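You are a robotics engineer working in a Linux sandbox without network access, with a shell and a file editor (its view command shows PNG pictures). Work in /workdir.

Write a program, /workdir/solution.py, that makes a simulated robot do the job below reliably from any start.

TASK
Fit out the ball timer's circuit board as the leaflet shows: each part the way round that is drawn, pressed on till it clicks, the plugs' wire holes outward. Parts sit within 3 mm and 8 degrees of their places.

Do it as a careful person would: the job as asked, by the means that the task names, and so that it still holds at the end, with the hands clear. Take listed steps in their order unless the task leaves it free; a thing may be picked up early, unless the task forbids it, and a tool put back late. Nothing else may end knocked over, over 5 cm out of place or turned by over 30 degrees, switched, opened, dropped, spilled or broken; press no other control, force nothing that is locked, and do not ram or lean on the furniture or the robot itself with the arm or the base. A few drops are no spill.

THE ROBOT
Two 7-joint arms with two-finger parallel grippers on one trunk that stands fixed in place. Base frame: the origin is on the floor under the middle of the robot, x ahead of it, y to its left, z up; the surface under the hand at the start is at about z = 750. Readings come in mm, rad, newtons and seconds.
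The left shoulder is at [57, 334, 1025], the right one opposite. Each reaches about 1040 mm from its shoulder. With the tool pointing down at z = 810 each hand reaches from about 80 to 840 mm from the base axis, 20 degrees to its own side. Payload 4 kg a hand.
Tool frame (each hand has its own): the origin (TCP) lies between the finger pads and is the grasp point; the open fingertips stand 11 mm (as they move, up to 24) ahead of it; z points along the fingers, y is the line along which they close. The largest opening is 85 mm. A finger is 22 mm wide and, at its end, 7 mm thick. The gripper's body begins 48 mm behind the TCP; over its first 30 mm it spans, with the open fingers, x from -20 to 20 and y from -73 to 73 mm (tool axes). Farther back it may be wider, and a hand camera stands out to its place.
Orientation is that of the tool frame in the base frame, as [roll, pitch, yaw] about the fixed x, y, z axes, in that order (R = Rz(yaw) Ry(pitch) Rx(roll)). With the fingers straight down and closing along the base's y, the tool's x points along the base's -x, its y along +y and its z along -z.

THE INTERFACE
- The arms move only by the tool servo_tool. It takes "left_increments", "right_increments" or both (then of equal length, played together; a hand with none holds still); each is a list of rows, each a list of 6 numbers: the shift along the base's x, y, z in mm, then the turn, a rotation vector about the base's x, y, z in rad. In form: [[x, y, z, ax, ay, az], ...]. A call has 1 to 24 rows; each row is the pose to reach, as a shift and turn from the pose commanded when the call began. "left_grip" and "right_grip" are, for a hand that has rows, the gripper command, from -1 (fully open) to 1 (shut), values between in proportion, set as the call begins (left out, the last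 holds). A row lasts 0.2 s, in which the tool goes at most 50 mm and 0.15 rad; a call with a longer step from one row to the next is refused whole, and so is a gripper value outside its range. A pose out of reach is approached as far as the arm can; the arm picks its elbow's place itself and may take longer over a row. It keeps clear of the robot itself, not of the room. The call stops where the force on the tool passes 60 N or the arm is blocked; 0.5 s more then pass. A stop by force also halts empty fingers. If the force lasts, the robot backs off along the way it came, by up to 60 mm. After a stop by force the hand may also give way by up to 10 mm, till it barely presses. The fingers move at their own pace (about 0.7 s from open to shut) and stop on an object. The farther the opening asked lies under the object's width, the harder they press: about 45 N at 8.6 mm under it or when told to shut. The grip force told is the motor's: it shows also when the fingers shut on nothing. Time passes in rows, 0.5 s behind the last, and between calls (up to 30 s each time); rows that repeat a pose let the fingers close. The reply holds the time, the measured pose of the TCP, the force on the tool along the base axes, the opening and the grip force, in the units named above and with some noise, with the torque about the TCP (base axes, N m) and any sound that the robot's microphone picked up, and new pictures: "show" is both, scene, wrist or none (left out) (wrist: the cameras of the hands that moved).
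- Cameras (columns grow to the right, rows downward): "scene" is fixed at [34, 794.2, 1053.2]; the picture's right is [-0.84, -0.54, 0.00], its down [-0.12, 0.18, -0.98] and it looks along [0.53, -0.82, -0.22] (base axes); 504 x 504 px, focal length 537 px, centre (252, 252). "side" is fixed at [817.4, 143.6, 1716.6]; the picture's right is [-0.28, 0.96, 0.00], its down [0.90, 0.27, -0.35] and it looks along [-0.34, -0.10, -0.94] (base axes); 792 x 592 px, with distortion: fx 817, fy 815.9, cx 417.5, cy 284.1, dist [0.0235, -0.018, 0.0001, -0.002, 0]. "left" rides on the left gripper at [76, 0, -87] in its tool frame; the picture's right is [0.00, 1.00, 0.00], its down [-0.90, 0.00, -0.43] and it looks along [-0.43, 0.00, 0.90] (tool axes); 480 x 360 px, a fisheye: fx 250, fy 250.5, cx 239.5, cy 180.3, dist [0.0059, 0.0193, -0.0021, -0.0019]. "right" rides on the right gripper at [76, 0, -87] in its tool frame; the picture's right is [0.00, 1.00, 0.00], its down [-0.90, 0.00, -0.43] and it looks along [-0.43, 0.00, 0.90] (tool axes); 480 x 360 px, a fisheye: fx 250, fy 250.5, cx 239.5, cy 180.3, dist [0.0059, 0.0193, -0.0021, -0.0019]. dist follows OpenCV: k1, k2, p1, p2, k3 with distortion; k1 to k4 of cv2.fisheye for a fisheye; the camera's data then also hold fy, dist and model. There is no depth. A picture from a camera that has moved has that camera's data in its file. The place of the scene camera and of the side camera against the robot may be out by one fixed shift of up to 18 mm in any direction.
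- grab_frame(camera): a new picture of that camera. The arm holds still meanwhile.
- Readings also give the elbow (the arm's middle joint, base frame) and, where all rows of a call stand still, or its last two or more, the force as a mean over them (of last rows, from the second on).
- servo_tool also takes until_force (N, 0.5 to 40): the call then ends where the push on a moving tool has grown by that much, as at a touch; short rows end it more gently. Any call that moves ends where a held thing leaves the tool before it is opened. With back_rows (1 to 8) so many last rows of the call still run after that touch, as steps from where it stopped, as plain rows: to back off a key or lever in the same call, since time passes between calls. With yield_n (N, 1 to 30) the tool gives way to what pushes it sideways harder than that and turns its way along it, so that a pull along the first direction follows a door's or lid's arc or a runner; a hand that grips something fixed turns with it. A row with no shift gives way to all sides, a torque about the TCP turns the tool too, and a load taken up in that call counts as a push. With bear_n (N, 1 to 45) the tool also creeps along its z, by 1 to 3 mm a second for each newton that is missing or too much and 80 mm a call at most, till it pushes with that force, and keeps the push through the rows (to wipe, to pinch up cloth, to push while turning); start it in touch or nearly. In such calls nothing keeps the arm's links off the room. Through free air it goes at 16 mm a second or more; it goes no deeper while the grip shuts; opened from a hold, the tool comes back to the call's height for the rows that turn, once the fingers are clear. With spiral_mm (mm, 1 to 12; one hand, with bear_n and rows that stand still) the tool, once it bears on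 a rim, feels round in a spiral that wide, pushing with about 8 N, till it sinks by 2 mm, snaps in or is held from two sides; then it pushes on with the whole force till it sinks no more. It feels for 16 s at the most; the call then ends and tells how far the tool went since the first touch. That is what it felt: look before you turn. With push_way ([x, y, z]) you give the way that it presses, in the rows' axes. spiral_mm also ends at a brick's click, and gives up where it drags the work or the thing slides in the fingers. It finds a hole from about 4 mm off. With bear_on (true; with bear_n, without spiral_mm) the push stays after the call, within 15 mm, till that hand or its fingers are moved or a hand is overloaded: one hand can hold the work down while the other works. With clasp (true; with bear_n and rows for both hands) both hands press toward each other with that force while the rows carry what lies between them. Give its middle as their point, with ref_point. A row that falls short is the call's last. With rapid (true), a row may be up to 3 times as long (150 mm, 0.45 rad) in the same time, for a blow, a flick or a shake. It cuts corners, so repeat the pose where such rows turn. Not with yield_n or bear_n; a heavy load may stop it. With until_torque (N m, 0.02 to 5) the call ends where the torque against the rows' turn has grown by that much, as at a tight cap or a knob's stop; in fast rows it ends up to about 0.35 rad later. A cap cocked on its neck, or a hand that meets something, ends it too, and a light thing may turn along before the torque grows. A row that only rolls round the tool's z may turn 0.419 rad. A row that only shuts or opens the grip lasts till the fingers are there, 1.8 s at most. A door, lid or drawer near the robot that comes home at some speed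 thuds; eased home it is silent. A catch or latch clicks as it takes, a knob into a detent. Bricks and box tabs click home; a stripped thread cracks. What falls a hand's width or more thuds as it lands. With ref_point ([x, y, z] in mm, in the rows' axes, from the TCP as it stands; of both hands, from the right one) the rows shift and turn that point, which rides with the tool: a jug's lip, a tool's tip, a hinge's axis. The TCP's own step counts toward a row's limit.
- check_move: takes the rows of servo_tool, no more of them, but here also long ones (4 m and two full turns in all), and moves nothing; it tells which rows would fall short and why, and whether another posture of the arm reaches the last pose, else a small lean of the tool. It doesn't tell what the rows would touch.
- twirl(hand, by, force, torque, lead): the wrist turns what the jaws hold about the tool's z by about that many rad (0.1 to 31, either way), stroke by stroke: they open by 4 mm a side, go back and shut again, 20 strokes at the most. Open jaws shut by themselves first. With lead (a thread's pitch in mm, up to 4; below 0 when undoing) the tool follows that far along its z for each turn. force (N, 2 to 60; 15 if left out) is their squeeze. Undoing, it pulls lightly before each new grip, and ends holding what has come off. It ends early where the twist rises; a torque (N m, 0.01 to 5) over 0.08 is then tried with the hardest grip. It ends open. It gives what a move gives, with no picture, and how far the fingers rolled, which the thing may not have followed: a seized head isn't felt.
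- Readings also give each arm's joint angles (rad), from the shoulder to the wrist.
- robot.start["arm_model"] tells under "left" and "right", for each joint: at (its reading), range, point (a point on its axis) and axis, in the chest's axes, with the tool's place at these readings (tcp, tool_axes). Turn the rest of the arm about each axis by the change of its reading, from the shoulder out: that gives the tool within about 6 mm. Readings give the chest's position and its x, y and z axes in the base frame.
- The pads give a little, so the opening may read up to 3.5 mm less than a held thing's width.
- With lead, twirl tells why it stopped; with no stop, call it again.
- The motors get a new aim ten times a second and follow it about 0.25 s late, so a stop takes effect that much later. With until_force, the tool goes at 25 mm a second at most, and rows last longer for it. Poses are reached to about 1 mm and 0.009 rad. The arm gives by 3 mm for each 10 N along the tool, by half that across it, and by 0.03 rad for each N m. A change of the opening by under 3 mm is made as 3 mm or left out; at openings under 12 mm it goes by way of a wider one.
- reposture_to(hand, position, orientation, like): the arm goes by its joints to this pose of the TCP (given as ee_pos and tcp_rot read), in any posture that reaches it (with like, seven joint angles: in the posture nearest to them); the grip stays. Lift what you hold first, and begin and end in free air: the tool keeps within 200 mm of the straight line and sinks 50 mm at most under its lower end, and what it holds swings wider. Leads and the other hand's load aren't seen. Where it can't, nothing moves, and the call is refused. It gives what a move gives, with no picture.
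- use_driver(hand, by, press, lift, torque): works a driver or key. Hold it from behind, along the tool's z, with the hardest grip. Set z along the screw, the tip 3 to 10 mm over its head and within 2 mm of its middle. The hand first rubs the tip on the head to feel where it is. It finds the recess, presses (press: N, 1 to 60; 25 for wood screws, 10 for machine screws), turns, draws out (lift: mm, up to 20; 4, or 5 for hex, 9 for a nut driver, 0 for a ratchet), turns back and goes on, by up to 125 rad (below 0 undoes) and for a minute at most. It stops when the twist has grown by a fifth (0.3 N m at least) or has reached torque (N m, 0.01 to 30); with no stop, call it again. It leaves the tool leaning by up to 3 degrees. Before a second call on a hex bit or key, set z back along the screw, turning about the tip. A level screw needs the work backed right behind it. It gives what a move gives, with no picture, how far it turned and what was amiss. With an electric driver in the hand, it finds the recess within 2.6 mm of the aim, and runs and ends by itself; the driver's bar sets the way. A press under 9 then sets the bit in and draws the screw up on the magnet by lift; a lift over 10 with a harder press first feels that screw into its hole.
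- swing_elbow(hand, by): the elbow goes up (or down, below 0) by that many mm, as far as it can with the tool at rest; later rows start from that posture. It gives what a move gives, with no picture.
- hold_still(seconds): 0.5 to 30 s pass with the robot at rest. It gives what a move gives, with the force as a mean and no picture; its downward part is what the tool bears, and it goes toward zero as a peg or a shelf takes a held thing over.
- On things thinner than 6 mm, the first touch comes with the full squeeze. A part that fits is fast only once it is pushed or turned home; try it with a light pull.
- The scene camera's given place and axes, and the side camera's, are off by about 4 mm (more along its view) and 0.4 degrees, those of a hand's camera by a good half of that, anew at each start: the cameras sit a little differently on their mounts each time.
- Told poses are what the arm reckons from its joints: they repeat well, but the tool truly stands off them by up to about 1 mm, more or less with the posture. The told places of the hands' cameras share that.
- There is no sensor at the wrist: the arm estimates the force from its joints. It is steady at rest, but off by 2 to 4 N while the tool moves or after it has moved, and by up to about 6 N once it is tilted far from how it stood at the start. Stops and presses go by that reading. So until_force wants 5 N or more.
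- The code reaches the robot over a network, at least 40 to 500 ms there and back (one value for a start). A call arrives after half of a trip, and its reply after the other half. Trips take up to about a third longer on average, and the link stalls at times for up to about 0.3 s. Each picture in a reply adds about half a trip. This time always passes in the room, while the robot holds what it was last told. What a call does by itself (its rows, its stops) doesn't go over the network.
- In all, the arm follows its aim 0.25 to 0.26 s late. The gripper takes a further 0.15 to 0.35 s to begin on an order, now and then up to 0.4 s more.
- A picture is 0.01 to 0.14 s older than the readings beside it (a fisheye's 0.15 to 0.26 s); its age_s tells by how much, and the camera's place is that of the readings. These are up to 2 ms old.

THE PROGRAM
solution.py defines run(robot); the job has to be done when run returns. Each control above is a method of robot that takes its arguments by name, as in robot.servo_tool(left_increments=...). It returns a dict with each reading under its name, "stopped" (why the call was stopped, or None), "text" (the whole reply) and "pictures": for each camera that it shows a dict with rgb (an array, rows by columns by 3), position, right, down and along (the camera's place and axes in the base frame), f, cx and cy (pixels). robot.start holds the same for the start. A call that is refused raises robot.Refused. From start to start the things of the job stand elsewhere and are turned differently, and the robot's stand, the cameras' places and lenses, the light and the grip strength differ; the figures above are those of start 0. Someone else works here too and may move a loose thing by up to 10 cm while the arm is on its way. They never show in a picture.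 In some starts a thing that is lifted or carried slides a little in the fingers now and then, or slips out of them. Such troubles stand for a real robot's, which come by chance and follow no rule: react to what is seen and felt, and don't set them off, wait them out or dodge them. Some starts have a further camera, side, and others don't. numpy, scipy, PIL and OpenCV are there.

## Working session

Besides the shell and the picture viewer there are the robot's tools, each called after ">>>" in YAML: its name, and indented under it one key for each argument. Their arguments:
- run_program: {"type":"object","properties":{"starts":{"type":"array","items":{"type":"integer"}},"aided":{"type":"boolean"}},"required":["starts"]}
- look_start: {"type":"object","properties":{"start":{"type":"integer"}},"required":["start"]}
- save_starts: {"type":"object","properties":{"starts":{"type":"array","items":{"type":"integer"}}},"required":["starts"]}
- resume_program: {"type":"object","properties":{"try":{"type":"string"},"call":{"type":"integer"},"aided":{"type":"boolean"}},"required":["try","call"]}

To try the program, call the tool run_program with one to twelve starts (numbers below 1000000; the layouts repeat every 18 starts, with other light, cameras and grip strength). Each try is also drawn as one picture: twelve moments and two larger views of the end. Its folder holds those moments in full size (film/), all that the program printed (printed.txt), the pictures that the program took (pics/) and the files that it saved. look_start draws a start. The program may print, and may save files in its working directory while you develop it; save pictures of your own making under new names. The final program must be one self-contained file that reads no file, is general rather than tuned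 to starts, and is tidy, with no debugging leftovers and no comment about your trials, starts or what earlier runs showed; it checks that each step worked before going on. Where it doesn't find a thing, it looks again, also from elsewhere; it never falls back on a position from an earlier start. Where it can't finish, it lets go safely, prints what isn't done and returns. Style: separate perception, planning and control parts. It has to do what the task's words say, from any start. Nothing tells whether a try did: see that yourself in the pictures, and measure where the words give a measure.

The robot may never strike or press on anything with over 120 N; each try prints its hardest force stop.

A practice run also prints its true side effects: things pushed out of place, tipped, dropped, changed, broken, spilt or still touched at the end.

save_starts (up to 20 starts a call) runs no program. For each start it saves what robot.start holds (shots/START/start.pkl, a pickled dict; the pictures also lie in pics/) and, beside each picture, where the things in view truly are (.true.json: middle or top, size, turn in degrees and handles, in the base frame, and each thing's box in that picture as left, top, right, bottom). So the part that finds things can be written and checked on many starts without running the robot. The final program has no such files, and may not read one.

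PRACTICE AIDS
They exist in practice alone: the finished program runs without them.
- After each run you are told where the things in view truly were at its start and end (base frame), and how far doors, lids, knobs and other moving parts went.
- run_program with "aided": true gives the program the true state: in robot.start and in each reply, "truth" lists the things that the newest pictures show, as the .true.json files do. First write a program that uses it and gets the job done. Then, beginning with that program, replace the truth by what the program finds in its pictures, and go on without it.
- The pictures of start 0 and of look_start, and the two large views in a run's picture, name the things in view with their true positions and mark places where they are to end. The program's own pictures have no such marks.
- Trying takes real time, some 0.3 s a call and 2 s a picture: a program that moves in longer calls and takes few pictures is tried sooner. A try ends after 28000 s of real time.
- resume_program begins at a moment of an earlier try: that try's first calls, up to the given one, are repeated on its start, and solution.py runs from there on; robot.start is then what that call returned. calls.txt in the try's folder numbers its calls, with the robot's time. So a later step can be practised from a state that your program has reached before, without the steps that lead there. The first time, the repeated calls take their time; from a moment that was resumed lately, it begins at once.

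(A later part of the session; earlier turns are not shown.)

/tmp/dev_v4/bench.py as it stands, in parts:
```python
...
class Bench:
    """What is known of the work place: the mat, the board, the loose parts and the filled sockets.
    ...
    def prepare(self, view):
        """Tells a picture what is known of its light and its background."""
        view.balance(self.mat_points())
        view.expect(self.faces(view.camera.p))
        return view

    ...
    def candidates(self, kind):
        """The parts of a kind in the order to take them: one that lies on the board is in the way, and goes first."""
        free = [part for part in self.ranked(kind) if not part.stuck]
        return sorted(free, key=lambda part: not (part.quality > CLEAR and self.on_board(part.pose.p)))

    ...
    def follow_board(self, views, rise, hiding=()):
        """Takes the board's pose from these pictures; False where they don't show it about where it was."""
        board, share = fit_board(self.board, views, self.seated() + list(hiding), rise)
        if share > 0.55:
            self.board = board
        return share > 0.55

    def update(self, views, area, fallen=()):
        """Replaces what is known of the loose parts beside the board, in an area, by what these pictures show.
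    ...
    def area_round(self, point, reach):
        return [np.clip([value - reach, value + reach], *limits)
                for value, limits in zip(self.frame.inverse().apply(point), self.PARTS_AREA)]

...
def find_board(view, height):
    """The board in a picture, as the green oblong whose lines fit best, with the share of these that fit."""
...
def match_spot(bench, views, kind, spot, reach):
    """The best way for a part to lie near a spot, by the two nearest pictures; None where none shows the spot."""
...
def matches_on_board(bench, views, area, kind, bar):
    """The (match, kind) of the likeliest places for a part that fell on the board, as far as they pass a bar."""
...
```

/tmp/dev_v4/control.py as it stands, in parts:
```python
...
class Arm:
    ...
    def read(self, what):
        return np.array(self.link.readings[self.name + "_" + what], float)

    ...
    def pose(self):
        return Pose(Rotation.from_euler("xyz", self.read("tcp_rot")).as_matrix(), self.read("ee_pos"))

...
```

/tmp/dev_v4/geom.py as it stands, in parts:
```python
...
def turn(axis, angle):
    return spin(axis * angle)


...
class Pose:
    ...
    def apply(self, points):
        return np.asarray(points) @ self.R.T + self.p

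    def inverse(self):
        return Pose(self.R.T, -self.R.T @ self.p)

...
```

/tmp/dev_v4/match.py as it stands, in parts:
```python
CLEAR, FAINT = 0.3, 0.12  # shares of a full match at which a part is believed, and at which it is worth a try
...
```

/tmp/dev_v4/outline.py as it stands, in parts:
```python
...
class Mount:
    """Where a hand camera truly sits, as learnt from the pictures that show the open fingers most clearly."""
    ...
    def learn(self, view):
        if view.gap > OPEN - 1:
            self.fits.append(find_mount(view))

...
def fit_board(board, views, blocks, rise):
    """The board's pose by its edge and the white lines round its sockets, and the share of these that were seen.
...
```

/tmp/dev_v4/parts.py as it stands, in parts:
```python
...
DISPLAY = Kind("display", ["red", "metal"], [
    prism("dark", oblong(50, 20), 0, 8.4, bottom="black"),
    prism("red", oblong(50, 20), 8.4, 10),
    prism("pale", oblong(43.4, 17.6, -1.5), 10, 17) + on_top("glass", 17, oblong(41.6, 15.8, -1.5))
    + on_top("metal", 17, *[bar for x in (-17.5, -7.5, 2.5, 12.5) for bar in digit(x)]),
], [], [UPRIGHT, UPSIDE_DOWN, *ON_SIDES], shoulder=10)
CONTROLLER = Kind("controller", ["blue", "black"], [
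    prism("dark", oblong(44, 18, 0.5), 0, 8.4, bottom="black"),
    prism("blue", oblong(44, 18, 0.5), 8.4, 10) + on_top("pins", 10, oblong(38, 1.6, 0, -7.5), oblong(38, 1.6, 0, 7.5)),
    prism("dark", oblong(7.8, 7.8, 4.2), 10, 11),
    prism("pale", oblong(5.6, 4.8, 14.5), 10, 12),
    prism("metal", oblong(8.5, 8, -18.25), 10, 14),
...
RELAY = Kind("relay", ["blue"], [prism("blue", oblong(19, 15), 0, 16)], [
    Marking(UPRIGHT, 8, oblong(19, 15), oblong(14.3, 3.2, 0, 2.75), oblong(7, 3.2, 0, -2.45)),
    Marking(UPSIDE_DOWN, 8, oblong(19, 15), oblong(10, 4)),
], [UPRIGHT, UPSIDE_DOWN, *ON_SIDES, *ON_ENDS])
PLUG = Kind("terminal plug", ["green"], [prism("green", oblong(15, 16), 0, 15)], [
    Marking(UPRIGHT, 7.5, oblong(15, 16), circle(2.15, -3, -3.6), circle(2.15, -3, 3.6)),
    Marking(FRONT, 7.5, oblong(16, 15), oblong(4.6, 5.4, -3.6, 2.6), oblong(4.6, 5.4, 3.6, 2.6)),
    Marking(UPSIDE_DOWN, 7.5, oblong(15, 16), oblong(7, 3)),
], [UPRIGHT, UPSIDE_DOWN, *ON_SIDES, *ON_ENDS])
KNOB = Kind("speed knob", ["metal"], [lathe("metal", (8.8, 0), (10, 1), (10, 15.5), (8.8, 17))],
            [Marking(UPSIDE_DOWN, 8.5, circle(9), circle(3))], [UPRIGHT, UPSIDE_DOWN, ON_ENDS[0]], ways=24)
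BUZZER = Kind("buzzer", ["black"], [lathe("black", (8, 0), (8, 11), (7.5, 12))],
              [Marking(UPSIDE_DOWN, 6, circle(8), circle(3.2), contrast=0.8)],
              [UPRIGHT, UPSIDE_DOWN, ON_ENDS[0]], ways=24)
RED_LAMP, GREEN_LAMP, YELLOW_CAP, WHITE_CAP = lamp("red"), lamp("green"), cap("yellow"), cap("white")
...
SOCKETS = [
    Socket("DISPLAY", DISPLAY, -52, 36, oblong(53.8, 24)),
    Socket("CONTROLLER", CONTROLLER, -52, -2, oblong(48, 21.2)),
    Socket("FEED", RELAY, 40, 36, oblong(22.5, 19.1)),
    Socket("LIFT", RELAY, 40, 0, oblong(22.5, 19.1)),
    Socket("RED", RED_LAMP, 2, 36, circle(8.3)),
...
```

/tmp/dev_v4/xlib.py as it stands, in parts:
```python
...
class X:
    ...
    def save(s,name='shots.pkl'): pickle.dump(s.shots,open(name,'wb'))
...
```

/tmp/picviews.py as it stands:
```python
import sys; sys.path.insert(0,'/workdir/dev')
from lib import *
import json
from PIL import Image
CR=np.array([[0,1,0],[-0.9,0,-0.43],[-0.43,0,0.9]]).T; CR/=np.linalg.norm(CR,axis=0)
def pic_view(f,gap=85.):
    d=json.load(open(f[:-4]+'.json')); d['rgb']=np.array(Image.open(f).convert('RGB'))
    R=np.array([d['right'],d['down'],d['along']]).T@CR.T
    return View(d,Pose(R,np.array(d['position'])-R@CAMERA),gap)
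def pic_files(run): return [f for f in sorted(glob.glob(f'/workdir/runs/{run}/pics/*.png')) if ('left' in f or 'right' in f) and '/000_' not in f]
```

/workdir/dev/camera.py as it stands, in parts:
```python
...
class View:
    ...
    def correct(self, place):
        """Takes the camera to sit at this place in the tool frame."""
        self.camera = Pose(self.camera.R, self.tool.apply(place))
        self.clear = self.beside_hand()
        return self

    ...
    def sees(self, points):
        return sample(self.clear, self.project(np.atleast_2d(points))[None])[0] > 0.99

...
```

View /workdir/runs/034_start1024/film.png

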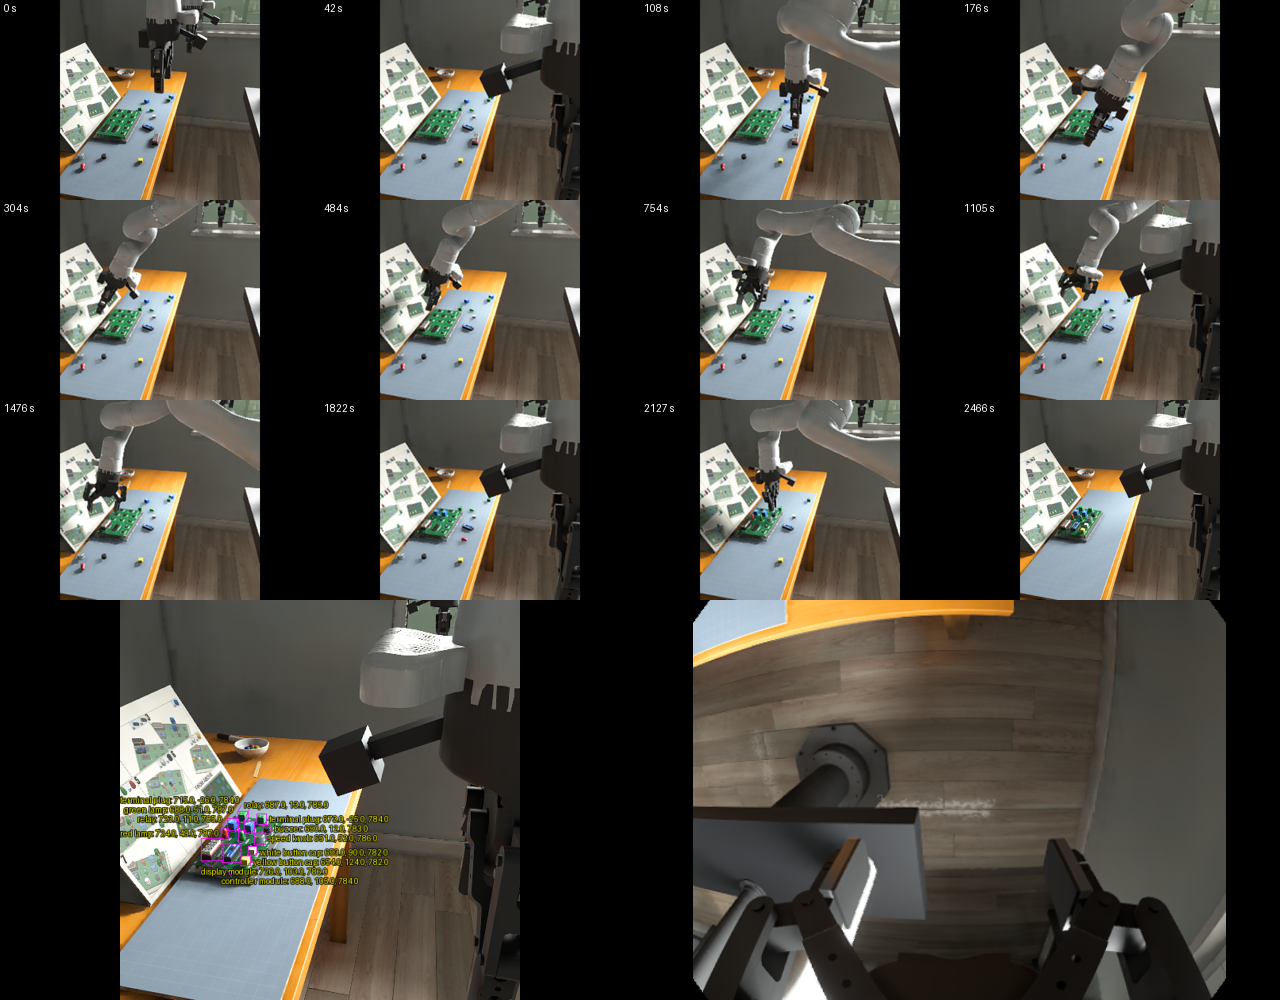

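```bash
cd /workdir; cat > /tmp/t1.py <<'E'
exec(open('/tmp/picviews.py').read())
run=sys.argv[1]
calls=[l.split() for l in open(f'/workdir/runs/{run}/calls.txt')]
G=[(int(c[0]),float(c[1])) for c in calls if c[3]=='grab_frame']
F=pic_files(run); assert len(F)==len(G),(len(F),len(G))
last=0; out=[]
for k,(f,(c,t)) in enumerate(zip(F,G)):
    v=pic_view(f); p=v.tool.p
    out.append(f"#{k} c{c} {t:.0f}s {'L' if 'left' in f else 'R'}{p[0]:.0f},{p[1]:.0f},{p[2]:.0f}")
print(' | '.join(out))
E
python3 /tmp/t1.py 034_start1024
python3 - <<'E'
import numpy as np
E_=np.array([[726,103],[688,105],[723,11],[687,13],[724,49],[688,51],[651,52],[650,12],[654,124],[653,90],[715,-26],[673,-25]],float)
S=np.array([[-52,36],[-52,-2],[40,36],[40,0],[2,36],[2,0],[2,-37],[42,-37],[-70,-37],[-36,-37],[78,30],[78,-12]],float)
s=(S[:,0]+1j*S[:,1]); e=E_[:,0]+1j*E_[:,1]
r=np.sum((e-e.mean())*np.conj(s-s.mean())); r/=abs(r); o=e.mean()-r*s.mean()
print('board',o,np.degrees(np.angle(r)),'residuals',np.abs(e-o-r*s).round(1))
E
```

```text
#0 c8 22s R557,0,974 | #1 c10 26s R590,2,940 | #2 c12 28s R590,-129,939 | #3 c14 32s R590,-259,939 | #4 c20 47s L588,380,940 | #5 c22 49s L589,251,940 | #6 c24 51s L589,120,940 | #7 c27 58s L653,56,843 | #8 c30 61s L671,-12,815 | #9 c33 81s L533,114,832 | #10 c36 86s L532,45,806 | #11 c43 114s L525,129,815 | #12 c51 131s L731,113,824 | #13 c64 153s L500,118,851 | #14 c67 159s L509,145,828 | #15 c73 173s L557,150,898 | #16 c75 176s L558,281,898 | #17 c77 179s L557,410,898 | #18 c81 190s R559,-290,898 | #19 c83 192s R559,-159,897 | #20 c85 194s R559,-29,898 | #21 c93 217s L691,165,813 | #22 c96 221s L691,125,842 | #23 c99 226s L690,64,813 | #24 c102 231s L691,26,842 | #25 c105 266s L734,159,843 | #26 c107 270s L707,82,870 | #27 c110 306s L739,83,856 | #28 c113 331s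 L698,138,875 | #29 c115 349s L715,102,868 | #30 c118 354s L702,44,851 | #31 c121 391s L741,125,856 | #32 c125 417s L700,143,874 | #33 c135 444s L688,74,867 | #34 c138 449s L709,14,852 | #35 c142 487s L742,55,854 | #36 c146 502s L742,188,842 | #37 c148 506s L714,111,869 | #38 c151 542s L696,140,850 | #39 c156 559s L751,121,838 | #40 c160 568s L742,215,821 | #41 c163 573s L715,137,847 | #42 c166 609s L742,125,856 | #43 c170 637s L700,149,875 | #44 c183 674s L743,127,828 | #45 c186 680s L709,10,837 | #46 c189 717s L741,43,856 | #47 c196 749s L742,37,831 | #48 c200 757s L714,104,848 | #49 c203 761s L734,35,821 | #50 c208 799s L695,141,858 | #51 c212 822s L741,126,856 | #52 c223 862s L728,245,813 | #53 c226 866s L716,144,829 | #54 c230 903s L702,152,830 | #55 c232 916s L687,101,870 | #56 c235 920s L702,15,852 | #57 c238 955s L696,113,855 | #58 c242 970s L750,95,838 | #59 c246 980s L742,116,829 | #60 c249 984s L709,-0,838 | #61 c253 1022s L741,33,853 | #62 c269 1066s R709,54,829 | #63 c272 1070s R702,-45,829 | #64 c275 1108s R740,31,855 | #65 c279 1121s R710,111,851 | #66 c282 1125s R702,13,851 | #67 c285 1163s R743,80,876 | #68 c289 1184s R709,48,830 | #69 c292 1188s R702,-49,830 | #70 c295 1225s R741,26,854 | #71 c300 1246s L742,198,820 | #72 c303 1250s L715,120,847 | #73 c307 1287s L700,123,854 | #74 c311 1309s L751,108,838 | #75 c314 1315s L742,132,841 | #76 c317 1320s L709,15,850 | #77 c320 1354s L760,56,834 | #78 c323 1357s L710,52,830 | #79 c326 1361s L702,-45,830 | #80 c329 1398s L740,15,856 | #81 c333 1424s L742,181,840 | #82 c335 1427s L714,102,867 | #83 c337 1462s L701,123,856 | #84 c342 1486s L748,101,838 | #85 c346 1492s L741,120,820 | #86 c349 1497s L708,3,830 | #87 c352 1534s L740,32,856 | #88 c368 1585s R639,-160,832 | #89 c371 1591s R638,-230,805 | #90 c374 1601s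 R640,-141,819 | #91 c382 1616s R721,21,830 | #92 c394 1636s R573,-216,830 | #93 c397 1642s R546,-294,803 | #94 c402 1660s R534,-212,819 | #95 c410 1675s R686,13,829 | #96 c428 1710s L705,387,802 | #97 c431 1715s L716,321,828 | #98 c437 1732s L709,315,815 | #99 c451 1762s L556,26,856 | #100 c454 1767s L545,-19,805 | #101 c459 1785s L538,76,819 | #102 c474 1809s L582,217,805 | #103 c477 1813s L608,140,832 | #104 c485 1838s R560,135,815 | #105 c504 1879s L571,220,806 | #106 c507 1884s L570,150,832 | #107 c510 1893s L569,136,820 | #108 c519 1910s L724,50,831 | #109 c531 1929s L528,-51,828 | #110 c534 1933s L575,-148,803 | #111 c537 1943s L584,-76,815 | #112 c552 1971s L556,101,855 | #113 c555 1976s L556,51,805 | #114 c560 1992s L558,140,819 | #115 c568 2008s L685,51,828 | #116 c579 2026s L705,260,832 | #117 c582 2030s L733,183,805 | #118 c587 2047s L744,265,818 | #119 c595 2063s L652,52,830 | #120 c607 2082s L634,243,830 | #121 c610 2087s L673,164,804 | #122 c615 2102s L673,248,818 | #123 c623 2114s L650,12,829 | #124 c634 2133s L567,324,802 | #125 c637 2138s L556,256,828 | #126 c640 2143s L555,241,818 | #127 c647 2156s L654,125,829 | #128 c658 2174s L507,1,828 | #129 c661 2178s L528,-58,811 | #130 c665 2188s L573,-22,818 | #131 c674 2206s L653,89,828 | #132 c689 2237s R539,-194,831 | #133 c692 2243s R540,-264,804 | #134 c696 2254s R542,-180,819 | #135 c704 2270s R713,-25,830 | #136 c717 2292s R685,-75,830 | #137 c720 2297s R658,-152,803 | #138 c723 2306s R646,-72,818 | #139 c730 2319s R673,-24,828 | #140 c745 2348s L690,158,813 | #141 c748 2353s L690,117,840 | #142 c751 2358s L661,109,824 | #143 c754 2363s L649,7,840 | #144 c757 2369s L711,215,809 | #145 c760 2374s L718,133,826 | #146 c764 2381s L578,143,805 | #147 c767 2386s L577,72,831 | #148 c771 2414s L578,57,816 | #149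 c779 2428s L687,105,826 | #150 c792 2448s L625,126,841 | #151 c795 2451s L640,41,824 | #152 c798 2454s L636,64,824 | #153 c801 2457s L636,-59,825
board (688.2348775347866+52.66881607361645j) -92.19648696983856 residuals [0.3 0.4 0.5 0.4 0.3 0.4 0.2 0.4 0.1 0.4 0.5 0.3]
```

```bash
cd /workdir; cat > /tmp/t2.py <<'E'
exec(open('/tmp/picviews.py').read())
F=pic_files('034_start1024'); M={'left':Mount(),'right':Mount()}
V=[pic_view(f) for f in F[:25]]; H=['left' if 'left' in f else 'right' for f in F]
for v,h in zip(V[:11],H): M[h].learn(v)
for v,h in zip(V,H): v.correct(M[h].place)
B,sh=find_board(V[0],774); bench=Bench(B); [bench.prepare(v) for v in V]
B,sh=fit_board(B,V[7:9],[],4); bench=Bench(B); print(B.p,sh); [bench.prepare(v) for v in V]
def show():
    for p in bench.loose: print('  ',p.kind.name,p.pose.p.round(),round(float(p.quality),2))
bench.update(V[1:7],bench.PARTS_AREA); show()
P=np.array([578,58,764.])
for k,v in enumerate(V):
    if v.sees(P)[0]:
        m=match_spot(bench,[v],CONTROLLER,P,24); print(k,round(np.linalg.norm(v.camera.p-P)),m and (round(float(m.share),2),m.pose.p.round()))
ims=[V[k].rgb.astype(np.uint8) for k in (1,6,12,13,15,20)]
Image.fromarray(np.vstack([np.hstack(ims[:3]),np.hstack(ims[3:])])).save('/tmp/v.png')
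E
python3 /tmp/t2.py; sed -n 40,75p runs/034_start1024/calls.txt | tr '\n' ';'
```

```text
[690.01  60.25 774.02] 0.8932038834951457
   controller [579.  59. 766.] 0.51
   display [533. 128. 767.] 0.38
   terminal plug [648. -71. 766.] 0.85
   terminal plug [ 541. -179.  765.] 0.79
   relay [ 638. -146.  766.] 0.7
   red lamp [714. 306. 764.] 0.81
   yellow button cap [555. 243. 763.] 0.87
   white button cap [574. -21. 763.] 0.82
   speed knob [743. 266. 769.] 0.67
   green lamp [595. -74. 762.] 0.67
   relay [ 534. -211.  766.] 0.43
   buzzer [674. 249. 760.] 0.49
   buzzer [594.  70. 762.] 0.17
0 336 (0.53, array([579.,  58., 767.]))
1 300 (0.55, array([579.,  59., 763.]))
2 350 (0.55, array([579.,  59., 763.]))
3 434 (0.47, array([579.,  55., 767.]))
4 429 (0.44, array([580.,  62., 767.]))
5 344 (0.5, array([579.,  57., 762.]))
6 291 (0.49, array([579.,  58., 763.]))
7 205 None
9 203 (0.52, array([578.,  59., 765.]))
10 157 (0.49, array([578.,  59., 763.]))
13 206 (0.57, array([579.,  55., 761.]))
14 153 None
15 256 (0.51, array([579.,  59., 766.]))
16 328 (0.5, array([580.,  61., 767.]))
19 331 (0.56, array([578.,  61., 762.]))
20 265 (0.58, array([579.,  60., 762.]))
21 226 (0.53, array([591.,  73., 762.]))
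22 197 (0.59, array([579.,  58., 765.]))
23 195 None
24 222 (0.58, array([576.,  60., 761.]))
40 109.3 s servo_tool;41 112.9 s reposture_to;42 114.1 s servo_tool;43 114.2 s grab_frame;44 115.7 s servo_tool;45 117.9 s servo_tool;46 119.9 s servo_tool;47 121.8 s servo_tool;48 123.4 s servo_tool;49 128.3 s servo_tool;50 131.3 s servo_tool;51 131.4 s grab_frame;52 133.1 s servo_tool;53 134.1 s servo_tool;54 136.6 s servo_tool;55 138.2 s servo_tool;56 139.8 s servo_tool;57 141.4 s servo_tool;58 142.9 s servo_tool;59 144.6 s servo_tool;60 145.7 s servo_tool;61 147.3 s servo_tool;62 152.2 s servo_tool;63 153.2 s servo_tool;64 153.2 s grab_frame;65 158.1 s servo_tool;66 159.1 s servo_tool;67 159.2 s grab_frame;68 165.3 s servo_tool;69 167.1 s servo_tool;70 168.1 s servo_tool;71 172.2 s reposture_to;72 173.1 s servo_tool;73 173.2 s grab_frame;74 175.8 s servo_tool;75 175.9 s grab_frame;
```

View /tmp/v.png

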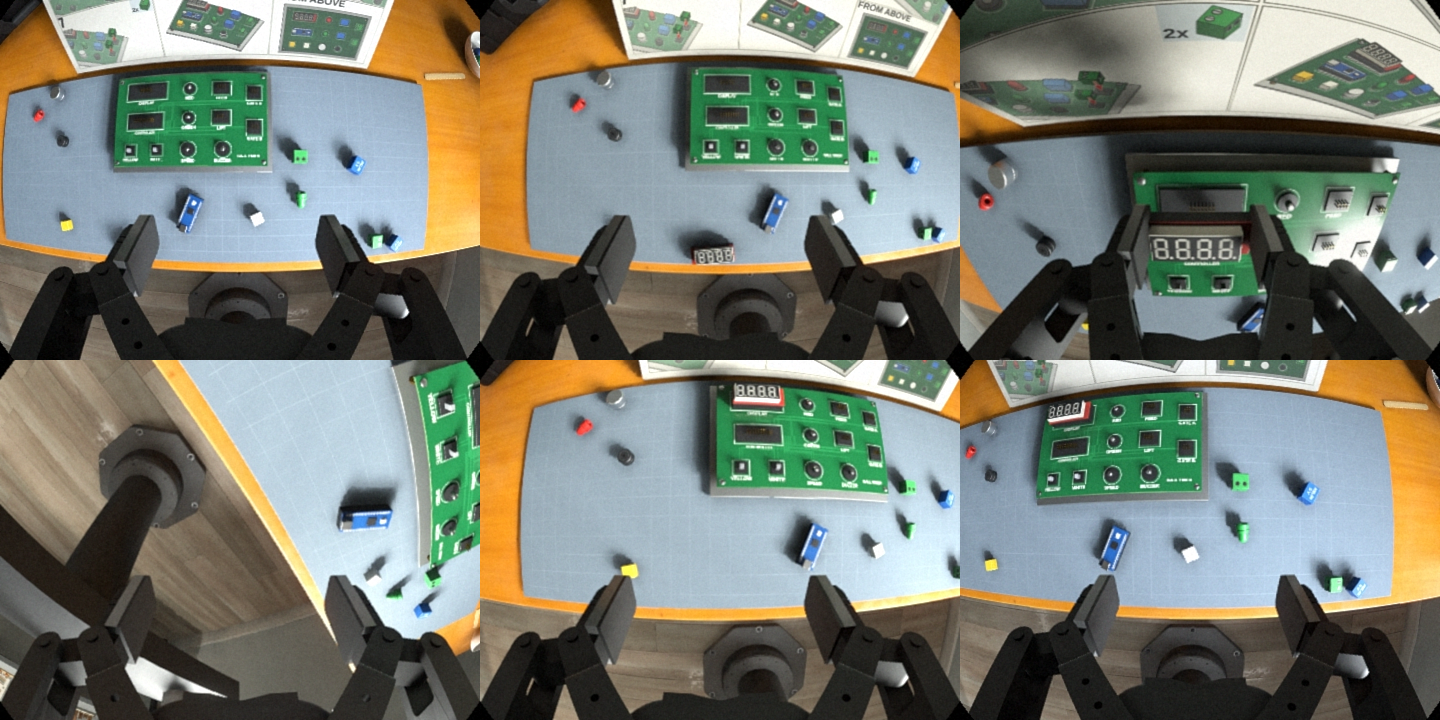

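```bash
cd /workdir; cat > /tmp/t3.py <<'E'
exec(open('/tmp/picviews.py').read())
F=pic_files('034_start1024'); M={'left':Mount(),'right':Mount()}
V=[pic_view(f,50 if k==12 else 85) for k,f in enumerate(F[:40])]; H=['left' if 'left' in f else 'right' for f in F]
for v,h in zip(V[:11],H): M[h].learn(v)
for v,h in zip(V,H): v.correct(M[h].place)
B,sh=find_board(V[0],774); bench=Bench(B); [bench.prepare(v) for v in V]
B,sh=fit_board(B,V[7:9],[],4); bench=Bench(B); [bench.prepare(v) for v in V]
def show(t):
    print(t,*[f'{p.kind.name[:5]}{p.pose.p.round()}{p.quality:.2f}' for p in bench.loose if p.kind in (CONTROLLER,DISPLAY,BUZZER,RELAY,KNOB)])
bench.update(V[1:7],bench.PARTS_AREA); show('survey')
d=bench.candidates(DISPLAY)[0]; bench.loose.remove(d); bench.update(V[9:11],bench.area_round(d.pose.p,65)); show('display look')
for k in (7,9,10,11,12,13,15,20,21,22,23,24,25):
    b,sh=fit_board(bench.board,[V[k]],[],2); print(k,b.p,np.degrees(np.arctan2(b.R[1,0],b.R[0,0])).round(1),round(sh,2))
bench.loose=[p for p in bench.loose if p.kind is not DISPLAY]; bench.filled=[SOCKETS[0]]
[bench.prepare(v) for v in V]
print(bench.follow_board(V[15:21],4),bench.board.p)
[bench.prepare(v) for v in V[21:]]
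bench.update(V[15:25],bench.PARTS_AREA,matches_on_board(bench,V[15:25],bench.PARTS_AREA,CONTROLLER,FAINT)); show('search')
ims=[V[k].rgb.astype(np.uint8) for k in (9,10,21,22,25,26)]
Image.fromarray(np.vstack([np.hstack(ims[:3]),np.hstack(ims[3:])])).save('/tmp/v.png')
E
python3 /tmp/t3.py
```

```text
survey contr[579.  59. 766.]0.51 displ[533. 128. 767.]0.38 relay[ 638. -146.  766.]0.70 speed[743. 266. 769.]0.67 relay[ 534. -211.  766.]0.43 buzze[674. 249. 760.]0.49 buzze[594.  70. 762.]0.17
display look displ[532. 129. 767.]0.47 contr[547. 140. 763.]0.25 displ[586.  65. 767.]0.12 relay[ 638. -146.  766.]0.70 speed[743. 266. 769.]0.67 relay[ 534. -211.  766.]0.43 buzze[674. 249. 760.]0.49
7 [690.08  59.92 774.27] -89.9 0.98
9 [691.41  59.74 774.82] -89.9 0.85
10 [690.16  60.85 774.67] -89.9 0.86
11 [690.01  60.25 774.02] -89.9 0.0
12 [689.85  59.23 775.22] -90.1 0.8
13 [691.69  59.63 774.93] -90.0 0.86
15 [691.16  60.1  775.44] -89.9 0.83
20 [691.18  61.56 775.2 ] -89.8 0.86
21 [690.68  58.94 775.21] -90.0 0.92
22 [690.6   60.22 774.35] -90.0 0.95
23 [689.9   58.51 773.92] -90.0 0.98
24 [690.68  60.48 774.13] -90.0 0.92
25 [690.84  59.67 775.19] -90.1 0.87
True [690.97  60.72 775.82]
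search contr[578.  58. 763.]0.54 contr[745.  77. 805.]0.40 contr[752. 112. 790.]0.39 contr[750.  33. 794.]0.39 contr[761. 139. 763.]0.37 relay[ 638. -146.  767.]0.66 relay[ 535. -212.  764.]0.45 speed[745. 265. 766.]0.63 buzze[674. 248. 763.]0.42 buzze[591.  70. 763.]0.34 buzze[659. -59. 762.]0.24
```

View /tmp/v.png

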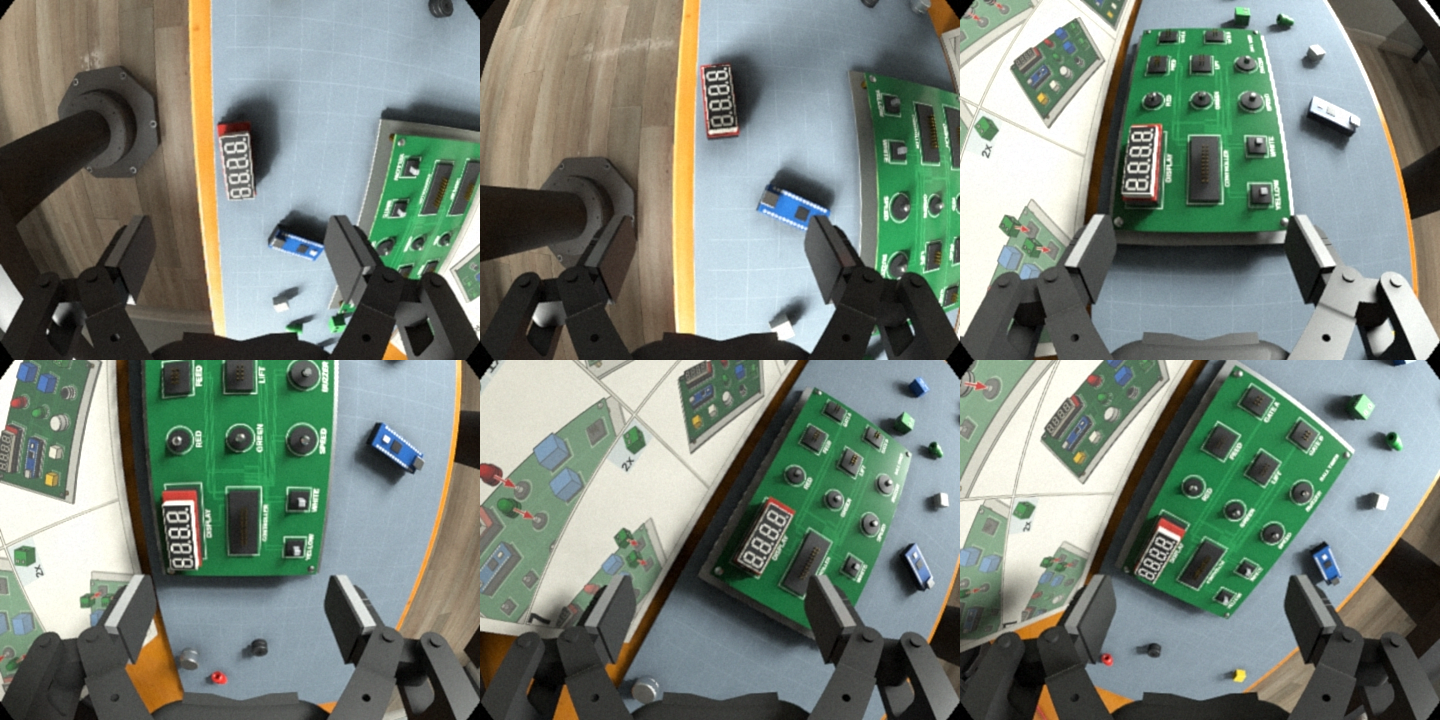

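```bash
cd /workdir; cat > /tmp/t4.py <<'E'
exec(open('/tmp/picviews.py').read())
F=pic_files('034_start1024'); M={'left':Mount(),'right':Mount()}
V=[pic_view(f) for k,f in enumerate(F[:92])]; H=['left' if 'left' in f else 'right' for f in F]
for v,h in zip(V[:11],H): M[h].learn(v)
for v,h in zip(V,H): v.correct(M[h].place)
B=Pose(turn(Z,-np.pi/2),np.array([690,60,774.])); bench=Bench(B)
out=[]
for k in range(25,92,2):
    bench.prepare(V[k]); b,sh=fit_board(bench.board,[V[k]],[],2)
    if sh>.6: bench.board=b
    out.append(f'#{k} {b.p[0]:.0f},{b.p[1]:.0f} {np.degrees(np.arctan2(b.R[1,0],b.R[0,0])):.1f} ({sh:.2f})')
print(' | '.join(out))
E
python3 /tmp/t4.py; cat dev/plan.py
```

```text
#25 691,60 -90.1 (0.86) | #27 691,59 -89.8 (0.90) | #29 690,61 -89.8 (0.87) | #31 691,60 -89.6 (0.84) | #33 691,60 -89.9 (0.92) | #35 691,60 -89.8 (0.89) | #37 691,59 -90.0 (0.95) | #39 691,60 -90.0 (0.85) | #41 690,60 -90.0 (0.92) | #43 690,59 -90.0 (0.70) | #45 690,60 -90.0 (0.96) | #47 692,60 -90.0 (0.98) | #49 690,61 -90.0 (0.87) | #51 691,60 -89.7 (0.85) | #53 687,53 -92.1 (0.85) | #55 689,53 -92.1 (0.87) | #57 688,52 -92.1 (0.69) | #59 688,52 -92.1 (0.85) | #61 689,52 -92.0 (0.87) | #63 688,53 -92.1 (0.86) | #65 689,53 -92.0 (0.93) | #67 689,52 -91.9 (0.87) | #69 688,54 -92.1 (0.85) | #71 689,52 -92.1 (0.81) | #73 688,52 -92.1 (0.68) | #75 689,52 -92.1 (0.87) | #77 688,54 -92.3 (0.88) | #79 688,53 -92.2 (0.81) | #81 688,52 -92.2 (0.84) | #83 688,52 -92.1 (0.67) | #85 688,51 -92.1 (0.84) | #87 689,53 -92.0 (0.89) | #89 689,53 -92.0 (0.00) | #91 689,53 -92.1 (0.89)
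HOVER, CARRY = 35.0, 80.0
LEANS = np.radians([-45, -40, -30, -20, -10, 0, 10, 20, 30, 40, 45, 50, 58])


@dataclass(frozen=True)
class Style:
    """How far off the pads' middle, how high and by how little a part may be held, and with what room to spare."""

    offset: int
    rises: tuple
    cover: float
    spares: tuple
    room: float


AMPLE = Style(offset=9, rises=(0, 3, 6), cover=0.15, spares=(16, 12, 8), room=0.5)
TIGHT = Style(offset=15, rises=(0, 3, 5, 7, 9, 11), cover=0.02, spares=(8, 4), room=-0.5)


@dataclass(frozen=True, eq=False)
class Grip:
    """Where the tool holds a part, in the part's frame; its width between the pads, before and after they square it."""

    pose: Pose
    width: float
    squared: float
    cost: float


@dataclass(frozen=True, eq=False)
class Transfer:
    """One pick and place: the part's pose before and after, and how it is held."""

    arm: ArmModel
    grip: Grip
    opening: float
    source: Pose
    target: Pose
    cost: float
    seats: bool = False


def underside(kind, rot):
    """The direction, in the part's frame, of the side that it lies on."""
    down = -rot[2]
    nearest = np.argmax(np.abs(down))
    return down if kind.round and nearest != 2 else np.eye(3)[nearest] * np.sign(down[nearest])


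def level(down, axis):
    """The orientation that has these two of a part's directions pointing down and along x."""
    return np.array([axis, cross(-down, axis), -down])


def symmetric_turns(kind):
    return [Pose(turn(Z, 2 * np.pi * k / kind.ways), 0 * Z) for k in range(kind.ways)]


def pad_cover(kind, tool, width):
    """The share of the part's gripping faces that lies well inside the pads."""
    x, _, z = tool.inverse().apply(kind.core).T
    beyond = np.c_[np.abs(x) - PAD_HALF, z - tip_reach(width)] + 4
    inside = 4 - np.linalg.norm(np.maximum(beyond, 0), axis=1) - np.minimum(beyond.max(axis=1), 0)
    return ramp(inside, -0.5, 2.5).mean()


def grips(kind, closings, downs, margins, style):
    """The grips along these closing axes that stay by a margin over each of these undersides, the best first."""
    found = []
    for closing, lean in itertools.product(closings, LEANS):
        along = turn(closing, lean) @ downs[0]
        rot = np.array([cross(closing, along), closing, along]).T
        leans = [np.arctan2(-rot[:, 0] @ down, along @ down) for down in downs]
        if not all(LEANS[0] - 0.02 < value < LEANS[-1] + 0.02 for value in leans):
            continue
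        span = kind.hull @ closing
        width, middle = round(np.ptp(span), 1), closing * (span.max() + span.min()) / 2
        squared = min(width, kind.size[np.abs(closing).argmax()])
        awkward = 0.5 * np.abs(leans).max() ** 1.5 + 1.0 * (kind.round and abs(closing[2]) > 0.5)
        for offset, higher in itertools.product(range(-style.offset, style.offset + 1, 3), style.rises):
            fingers = finger_points(width) @ rot.T + offset * rot[:, 0]
            depth = min(((kind.hull @ down).max() - margin - (fingers @ down).max()) / (along @ down)
                        for down, margin in zip(downs, margins)) - higher
            tool = Pose(rot, middle + offset * rot[:, 0] + depth * along)
            cover = pad_cover(kind, tool, width)
            if cover > style.cover:
                cost = awkward - 1.2 * np.log(cover) + 0.01 * abs(offset) + 0.05 * higher
                found.append(Grip(tool, width, squared, cost))
    return sorted(found, key=lambda grip: grip.cost)


class Handling:
    """Plans a part's next move on its way to a socket, within the arms' reach and clear of everything else."""

    def __init__(self, bench, arms, busy, part, socket):
        self.bench, self.arms, self.busy, self.kind, self.socket = bench, arms, busy, part.kind, socket
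        self.pose, self.grounds, self.blocks, self.style = part.pose, bench.grounds(), bench.obstacles(but=part), AMPLE
        self.spots = self.free_spots([block_of(other) for other in bench.likely_parts() if other is not part])

    def next_transfer(self):
        """The move to make now: straight on where that is easy, else by way of the mat; None where no grip fits."""
        direct = None if self.bench.on_board(self.pose.p) else self.onward(self.pose)
        if direct and direct.cost < (1.3 if direct.seats else 2.6):
            return direct
        detour = self.detour()
        if detour and (not direct or detour.cost + 0.3 < direct.cost):
            return detour
        return direct or self.rescue()

    def onward(self, pose):
        """The move that takes an upright part to its socket, or turns a lying one."""
        tilt = angle_between(pose.R[:, 2], Z)
        return self.to_socket(pose) if tilt < 0.1 else self.flip(pose) if tilt > np.pi / 4 else None

    def to_socket(self, pose):
        targets = [(0.0, self.bench.seat(self.socket) @ same) for same in symmetric_turns(self.kind)]
        plan = self.transfer(pose, self.closings(-Z), -Z, targets)
        return plan and replace(plan, seats=True)

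    def flip(self, pose):
        """Turns a part on its side upright, or one that is upside down on to its side; it falls the last bit."""
        down, best = underside(self.kind, pose.R), None
        sides = [underside(self.kind, rest) for rest in self.kind.rests if abs(rest[2, 2]) < 0.9]
        for landing in [-Z] if abs(down[2]) < 0.9 else sides:
            axis = unit(cross(down, landing))
            tipping = np.arctan2(abs(cross(axis, landing)) @ self.kind.size, abs(landing) @ self.kind.size)
            for short, fall in itertools.product(tipping * np.array([0.4, 0.2, 0]), (5, 2.5, 0)):
                leaning = turn(axis, -short) @ landing
                targets = [(cost + 1.5 * short + 0.12 * fall, place.shifted(Z * fall))
                           for cost, place in self.on_mat(level(leaning, axis))]
                limit = best.cost if best else np.inf
                best = self.transfer(pose, [axis, -axis], leaning, targets, (1, 1 - fall), limit) or best
        return best

    def detour(self):
        """Sets the part down on the mat, the same side up, where and how it can best be taken on from."""
        down = underside(self.kind, self.pose.R)
        closings, targets = self.closings(down), []
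        for cost, place in self.on_mat(level(down, closings[0])):
            if abs(down[2]) < 0.9:
                cost += 0.5 * angle_between(place.R[:, 2], -X)
            elif self.kind.ways == 1:
                cost += 0.2 * angle_between(place.R[:, 0], self.bench.board.R[:, 0])
            else:
                cost += 0.5 * angle_between(place.R @ closings[0], X)
            targets.append((cost, place))
        targets.sort(key=lambda target: target[0])
        followed = ((cost, place, self.onward(place)) for cost, place in targets[:40])
        useful = ((0.3 * cost + plan.cost, place) for cost, place, plan in followed if plan)
        return self.transfer(self.pose, closings, down, list(itertools.islice(useful, 6)))

    def rescue(self):
        """Takes a part out of a tight place, by as little of it as the fingers can reach, to where there is room."""
        self.style, down = TIGHT, underside(self.kind, self.pose.R)
        closings = self.closings(down)
        if not (self.kind.round and abs(down[2]) == 1):
            closings += [turn(down, angle) @ closing for closing in closings for angle in (-0.3, 0.3, 0.6, -0.6)]
        return self.transfer(self.pose, closings, down, self.on_mat(level(down, closings[0])))

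    def way_back(self, transfer):
        """Where a part that is held for its socket can be set down instead."""
        places = [(cost + 0.2 * angle_between(pose.R[:, 0], transfer.target.R[:, 0]), pose)
                  for cost, pose in self.on_mat(transfer.target.R)]
        places.sort(key=lambda place: place[0])
        return self.stance(transfer.arm, transfer.grip, places, [9], np.inf)[1] or transfer.source

    def closings(self, down):
        """The part's directions that the fingers can close along while it lies on a side."""
        if abs(down[2]) == 1:
            return [Y] if self.kind.ways > 1 else [X, Y, -X, -Y]
        across = unit(cross(down, Z))
        return [across, -across, cross(down, across), -cross(down, across)]

    def free_spots(self, others):
        """Places on the mat with room round them, each with a cost by its distance from the socket."""
        places = self.bench.frame.apply(lattice(np.arange(-270, 271, 15), np.arange(-135, 30, 15), [-PCB_OVER_MAT]))
        room = distances(places + 5 * Z, others + [self.bench.base]) - self.kind.radius
        front = self.bench.seat(self.socket).p - 130 * self.bench.board.R[:, 1]
        costs = 0.02 * np.maximum(45 - room, 0) + 0.002 * np.linalg.norm(places - front, axis=1)
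        chosen = []
        for k in np.argsort(costs):
            if room[k] > 15 and len(chosen) < 6 and all(np.linalg.norm(places[k] - spot) > 55 for _, spot in chosen):
                chosen.append((costs[k], places[k]))
        return chosen

    def on_mat(self, rot):
        """The (cost, pose) places on the mat for the part in an orientation, turned any way about the vertical."""
        return [(cost, Pose(turn(Z, yaw) @ rot, spot + Z * self.kind.drop(rot)))
                for cost, spot in self.spots for yaw in np.radians(np.arange(0, 360, 30))]

    def transfer(self, pose, closings, landing, targets, margins=(2, 2), limit=np.inf):
        """The cheapest way to bring the part, to land with that side down, to one of some (cost, pose) places."""
        if not targets:
            return None
        down, best = underside(self.kind, pose.R), None
        sources = [(0.0, pose @ same) for same in symmetric_turns(self.kind)[:None if abs(down[2]) == 1 else 1]]
        targets = sorted(targets, key=lambda target: target[0])
        for grip, arm in itertools.product(grips(self.kind, closings, [down, landing], margins, self.style), self.arms):
            cost = grip.cost + 0.15 * (arm is not self.busy)
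            taking, source, opening = self.stance(arm, grip, sources, self.style.spares, limit - cost - targets[0][0])
            if source:
                leaving, target, _ = self.stance(arm, grip, targets, [7], limit - cost - taking)
                if target:
                    limit = cost + taking + leaving
                    best = Transfer(arm, grip, opening, source, target, limit)
        return best

    def stance(self, arm, grip, places, spares, limit):
        """The cheapest of some (cost, pose) places for the part in a grip, as (cost, pose, opening)."""
        best = (limit, None, None)
        for cost, pose in places:
            if cost >= best[0]:
                break
            tool = pose @ grip.pose
            cost += strain(arm, tool) + sum(resembles(tool, failed) for failed in self.bench.failed_picks)
            shut = self.crowding(tool, grip.width) if cost < best[0] else np.inf
            for spare in spares if cost + shut < best[0] else ():
                total = cost + max(shut, self.crowding(tool, grip.width + spare)) + 0.04 * (spares[0] - spare)
                if total < best[0]:
                    best = (total, pose, grip.width + spare)
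        return best

    def crowding(self, tool, gap):
        """What it costs that the hand comes near things; infinite where it would touch them."""
        fingers, body = tool.apply(finger_points(gap)), tool.apply(body_points(gap))
        if clearance(fingers, self.grounds) < 0.5:
            return np.inf
        near = [block for block in self.blocks if block.distance(tool.p) < 260]
        free = min(clearance(fingers, near), clearance(body, near + self.grounds) - 3)
        return np.inf if free < self.style.room else 0.12 * max(5 - free, 0)


def resembles(tool, other):
    """Whether two tool poses have the fingers at much the same place."""
    return np.linalg.norm(tool.p - other.p) < 6 and np.abs(np.diag(tool.R.T @ other.R)).min() > 0.97


def strain(arm, tool):
    """What it costs an arm to work at a pose and above it; infinite where it can't."""
    room = np.inf
    for rise in (0, CARRY):
        room = min(room, arm.solve(tool.shifted(Z * rise))[1])
        if room < 0.1:
            return np.inf
    return 0.8 * max(0.5 - room, 0)


def camera_at(place, degrees):
    """The tool pose, leaning away from the robot, that has its camera at a place."""
    rot = aimed(0, np.radians(degrees))
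    return Pose(rot, place - rot @ CAMERA)


def viewpoint(bench, arm, joints, target, direction, distance=165.0):
    """A tool pose near the present posture whose camera sees the target from that direction, or None."""
    blocks, options = bench.grounds() + bench.obstacles(), []
    for heading, lean in itertools.product(np.radians(np.arange(0, 360, 30)), np.radians(np.arange(-30, 61, 15))):
        rot = aimed(heading, lean)
        x, y, z = -direction @ rot
        if z > 0 and -0.5 < x / z < 0.1 and abs(y / z) < 0.65:
            tool = Pose(rot, target + distance * direction - rot @ CAMERA)
            wanted, room = arm.solve(tool)
            if room > 0.1:
                options.append((0.2 * np.abs(wanted - joints).max() - min(room, 0.5) - 2 * SIGHT @ [x, y, z], tool))
    for _, tool in sorted(options, key=lambda option: option[0]):
        if clearance(tool.apply(hand_points(OPEN)), blocks) > 12:
            return tool
    return None


def aims(goal, slide):
    """The tool poses at which a part may meet its pins, the likeliest first, given its slide in the fingers."""
    along = unit(cross(goal.R[:, 1], Z))
    seen = -slide @ along * (0.5 if np.linalg.norm(slide) < 1.5 else 1.0)
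    offsets = np.array([[seen + 2.4 * (a + b % 2 / 2), 2.1 * b] for a in range(-4, 5) for b in (-1, 0, 1)])
    doubts = np.minimum(np.hypot(*((offsets - [seen, 0]) * [1, 1.5]).T), 1.5 + np.hypot(*(offsets * [1, 1.5]).T))
    return [goal.shifted(a * along + b * goal.R[:, 1]) for a, b in offsets[np.argsort(doubts, kind="stable")[:7]]]


def route(arm, joints, here, goal, points, height, blocks):
    """Poses that cross over to above the goal, at this height or as much higher as keeps the points of the hand clear.

    Also gives the posture wanted there; None where the goal is out of reach."""
    best = None
    for top in height + np.array([0, 10, 20, 35, 60, 90, 120, 150, 180]):
        start, end = (pose.shifted(Z * max(0, top - pose.p[2])) for pose in (here, goal))
        wanted, _ = arm.solve(end)
        if wanted is None:
            break
        count = 2 + int(max(np.linalg.norm(end.p - start.p) / 45, np.linalg.norm(wanted - joints) / 0.11))
        steps = np.linspace(0, 1, count + 1)[1:-1]
        path = [Pose(arm.forward(joints + (wanted - joints) * k).R, start.p + (end.p - start.p) * k) for k in steps]
        best = [start, *path, end], wanted
        if clearance(np.vstack([pose.apply(points) for pose in path]), blocks) > 12:
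            break
    return best
```

```bash
cd /workdir; rm -rf /tmp/dev_v5; cp -r dev /tmp/dev_v5; cat > /tmp/f1.py <<'E'
# phantom parts on the bare board (first two close pictures), and on the full one (last four)
exec(open('/tmp/picviews.py').read())
for r in sys.argv[1:]:
    F=pic_files(r); M={'left':Mount(),'right':Mount()}
    F=F[:9]+F[-4:]; V=[pic_view(f) for f in F]; H=['left' if 'left' in f else 'right' for f in F]
    for v,h in zip(V[:9],H): M[h].learn(v)
    for v,h in zip(V,H): v.correct(M[h].place)
    B,sh=find_board(V[0],774); bench=Bench(B); [bench.prepare(v) for v in V]
    B,sh=fit_board(B,V[7:9],[],4); bench=Bench(B); [bench.prepare(v) for v in V]
    out=[]
    def best(kind,W):
        m=matches_on_board(bench,W,bench.PARTS_AREA,kind,0.05)
        if not m: return out.append(kind.name[:3]+' -')
        m=max((x[0] for x in m),key=lambda x:x.share); p=bench.board.inverse().apply(m.pose.p)
        out.append(f'{kind.name[:3]} {m.share:.2f} ({p[0]:.0f},{p[1]:.0f},{p[2]:.0f})')
    for kind in (CONTROLLER,DISPLAY): best(kind,V[7:9])
    bench.filled=list(SOCKETS); [bench.prepare(v) for v in V[-4:]]; bench.follow_board(V[-4:],2); [bench.prepare(v) for v in V[-4:]]
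    for kind in (BUZZER,KNOB,WHITE_CAP,PLUG): best(kind,V[-4:])
    print(r[9:],*out,sep=' | ',flush=True)
E
A=$(cd runs; ls -d 034_* | head -5); B=$(cd runs; ls -d 034_* | tail -5); time (python3 /tmp/f1.py $A > /tmp/a.txt & python3 /tmp/f1.py $B > /tmp/b.txt; wait); cat /tmp/a.txt /tmp/b.txt
```

```text
Still running in the background as job /tmp/bash_jobs.1000/d11aa46dfa98 (pid 9480).
```

```bash
cat /tmp/a.txt /tmp/b.txt; top -bn1 | head -12
```

```text
1018 | con 0.16 (-43,62,15) | dis 0.18 (-43,62,18) | buz 0.06 (76,-31,26) | spe 0.06 (76,-31,28) | whi 0.06 (74,-28,26) | ter 0.05 (43,-59,28)
1019 | con 0.17 (15,62,19) | dis 0.16 (-17,61,19) | buz 0.58 (50,-58,6) | spe 0.46 (50,-61,29) | whi - | ter 0.24 (75,-39,7)
1020 | con 0.13 (43,59,8) | dis 0.11 (14,59,9) | buz 0.06 (-100,28,15) | spe - | whi 0.05 (45,59,24) | ter 0.06 (46,56,27)
1023 | con 0.16 (-13,60,18) | dis 0.19 (13,61,19) | buz 0.05 (-51,62,27) | spe - | whi - | ter 0.05 (-46,60,27)
1024 | con 0.42 (-43,61,17) | dis 0.38 (13,62,18) | buz 0.31 (-82,53,7) | spe - | whi - | ter -
1025 | con 0.12 (-46,59,10) | dis 0.11 (-37,62,20) | buz 0.29 (-103,29,27) | spe 0.06 (76,-31,28) | whi 0.05 (74,-30,24) | ter 0.11 (83,-30,26)
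top - 16:54:11 up 15:20,  0 users,  load average: 2.03, 2.05, 1.66
Tasks: 85 total, 3 running, 82 sleep, 0 d-sleep, 0 stopped, 0 zombie
%Cpu(s): 97.7 us,  0.0 sy,  0.0 ni,  0.0 id,  0.0 wa,  0.0 hi,  0.0 si,  2.3 st 
MiB Mem :   3984.7 total,   3267.4 free,    616.9 used,    341.7 buff/cache     
MiB Swap:      0.0 total,      0.0 free,      0.0 used.   3367.8 avail Mem 

  PID USER      PR  NI    VIRT    RES    SHR S  %CPU  %MEM     TIME+ COMMAND
 9492 agent     20   0  645088 184948  53452 R 101.2   4.5  16:52.61 python3.13
 9493 agent     20   0  644528 184620  53676 R  96.4   4.5  17:06.48 python3.13
 9717 agent     20   0    8484   5604   3344 R   4.8   0.1   0:00.01 top
    1 root      10 -10   66628  14096   9984 S   0.0   0.3   3:27.35 process_a+
    2 root      20   0       0      0      0 S   0.0   0.0   0:00.01 kthreadd
```

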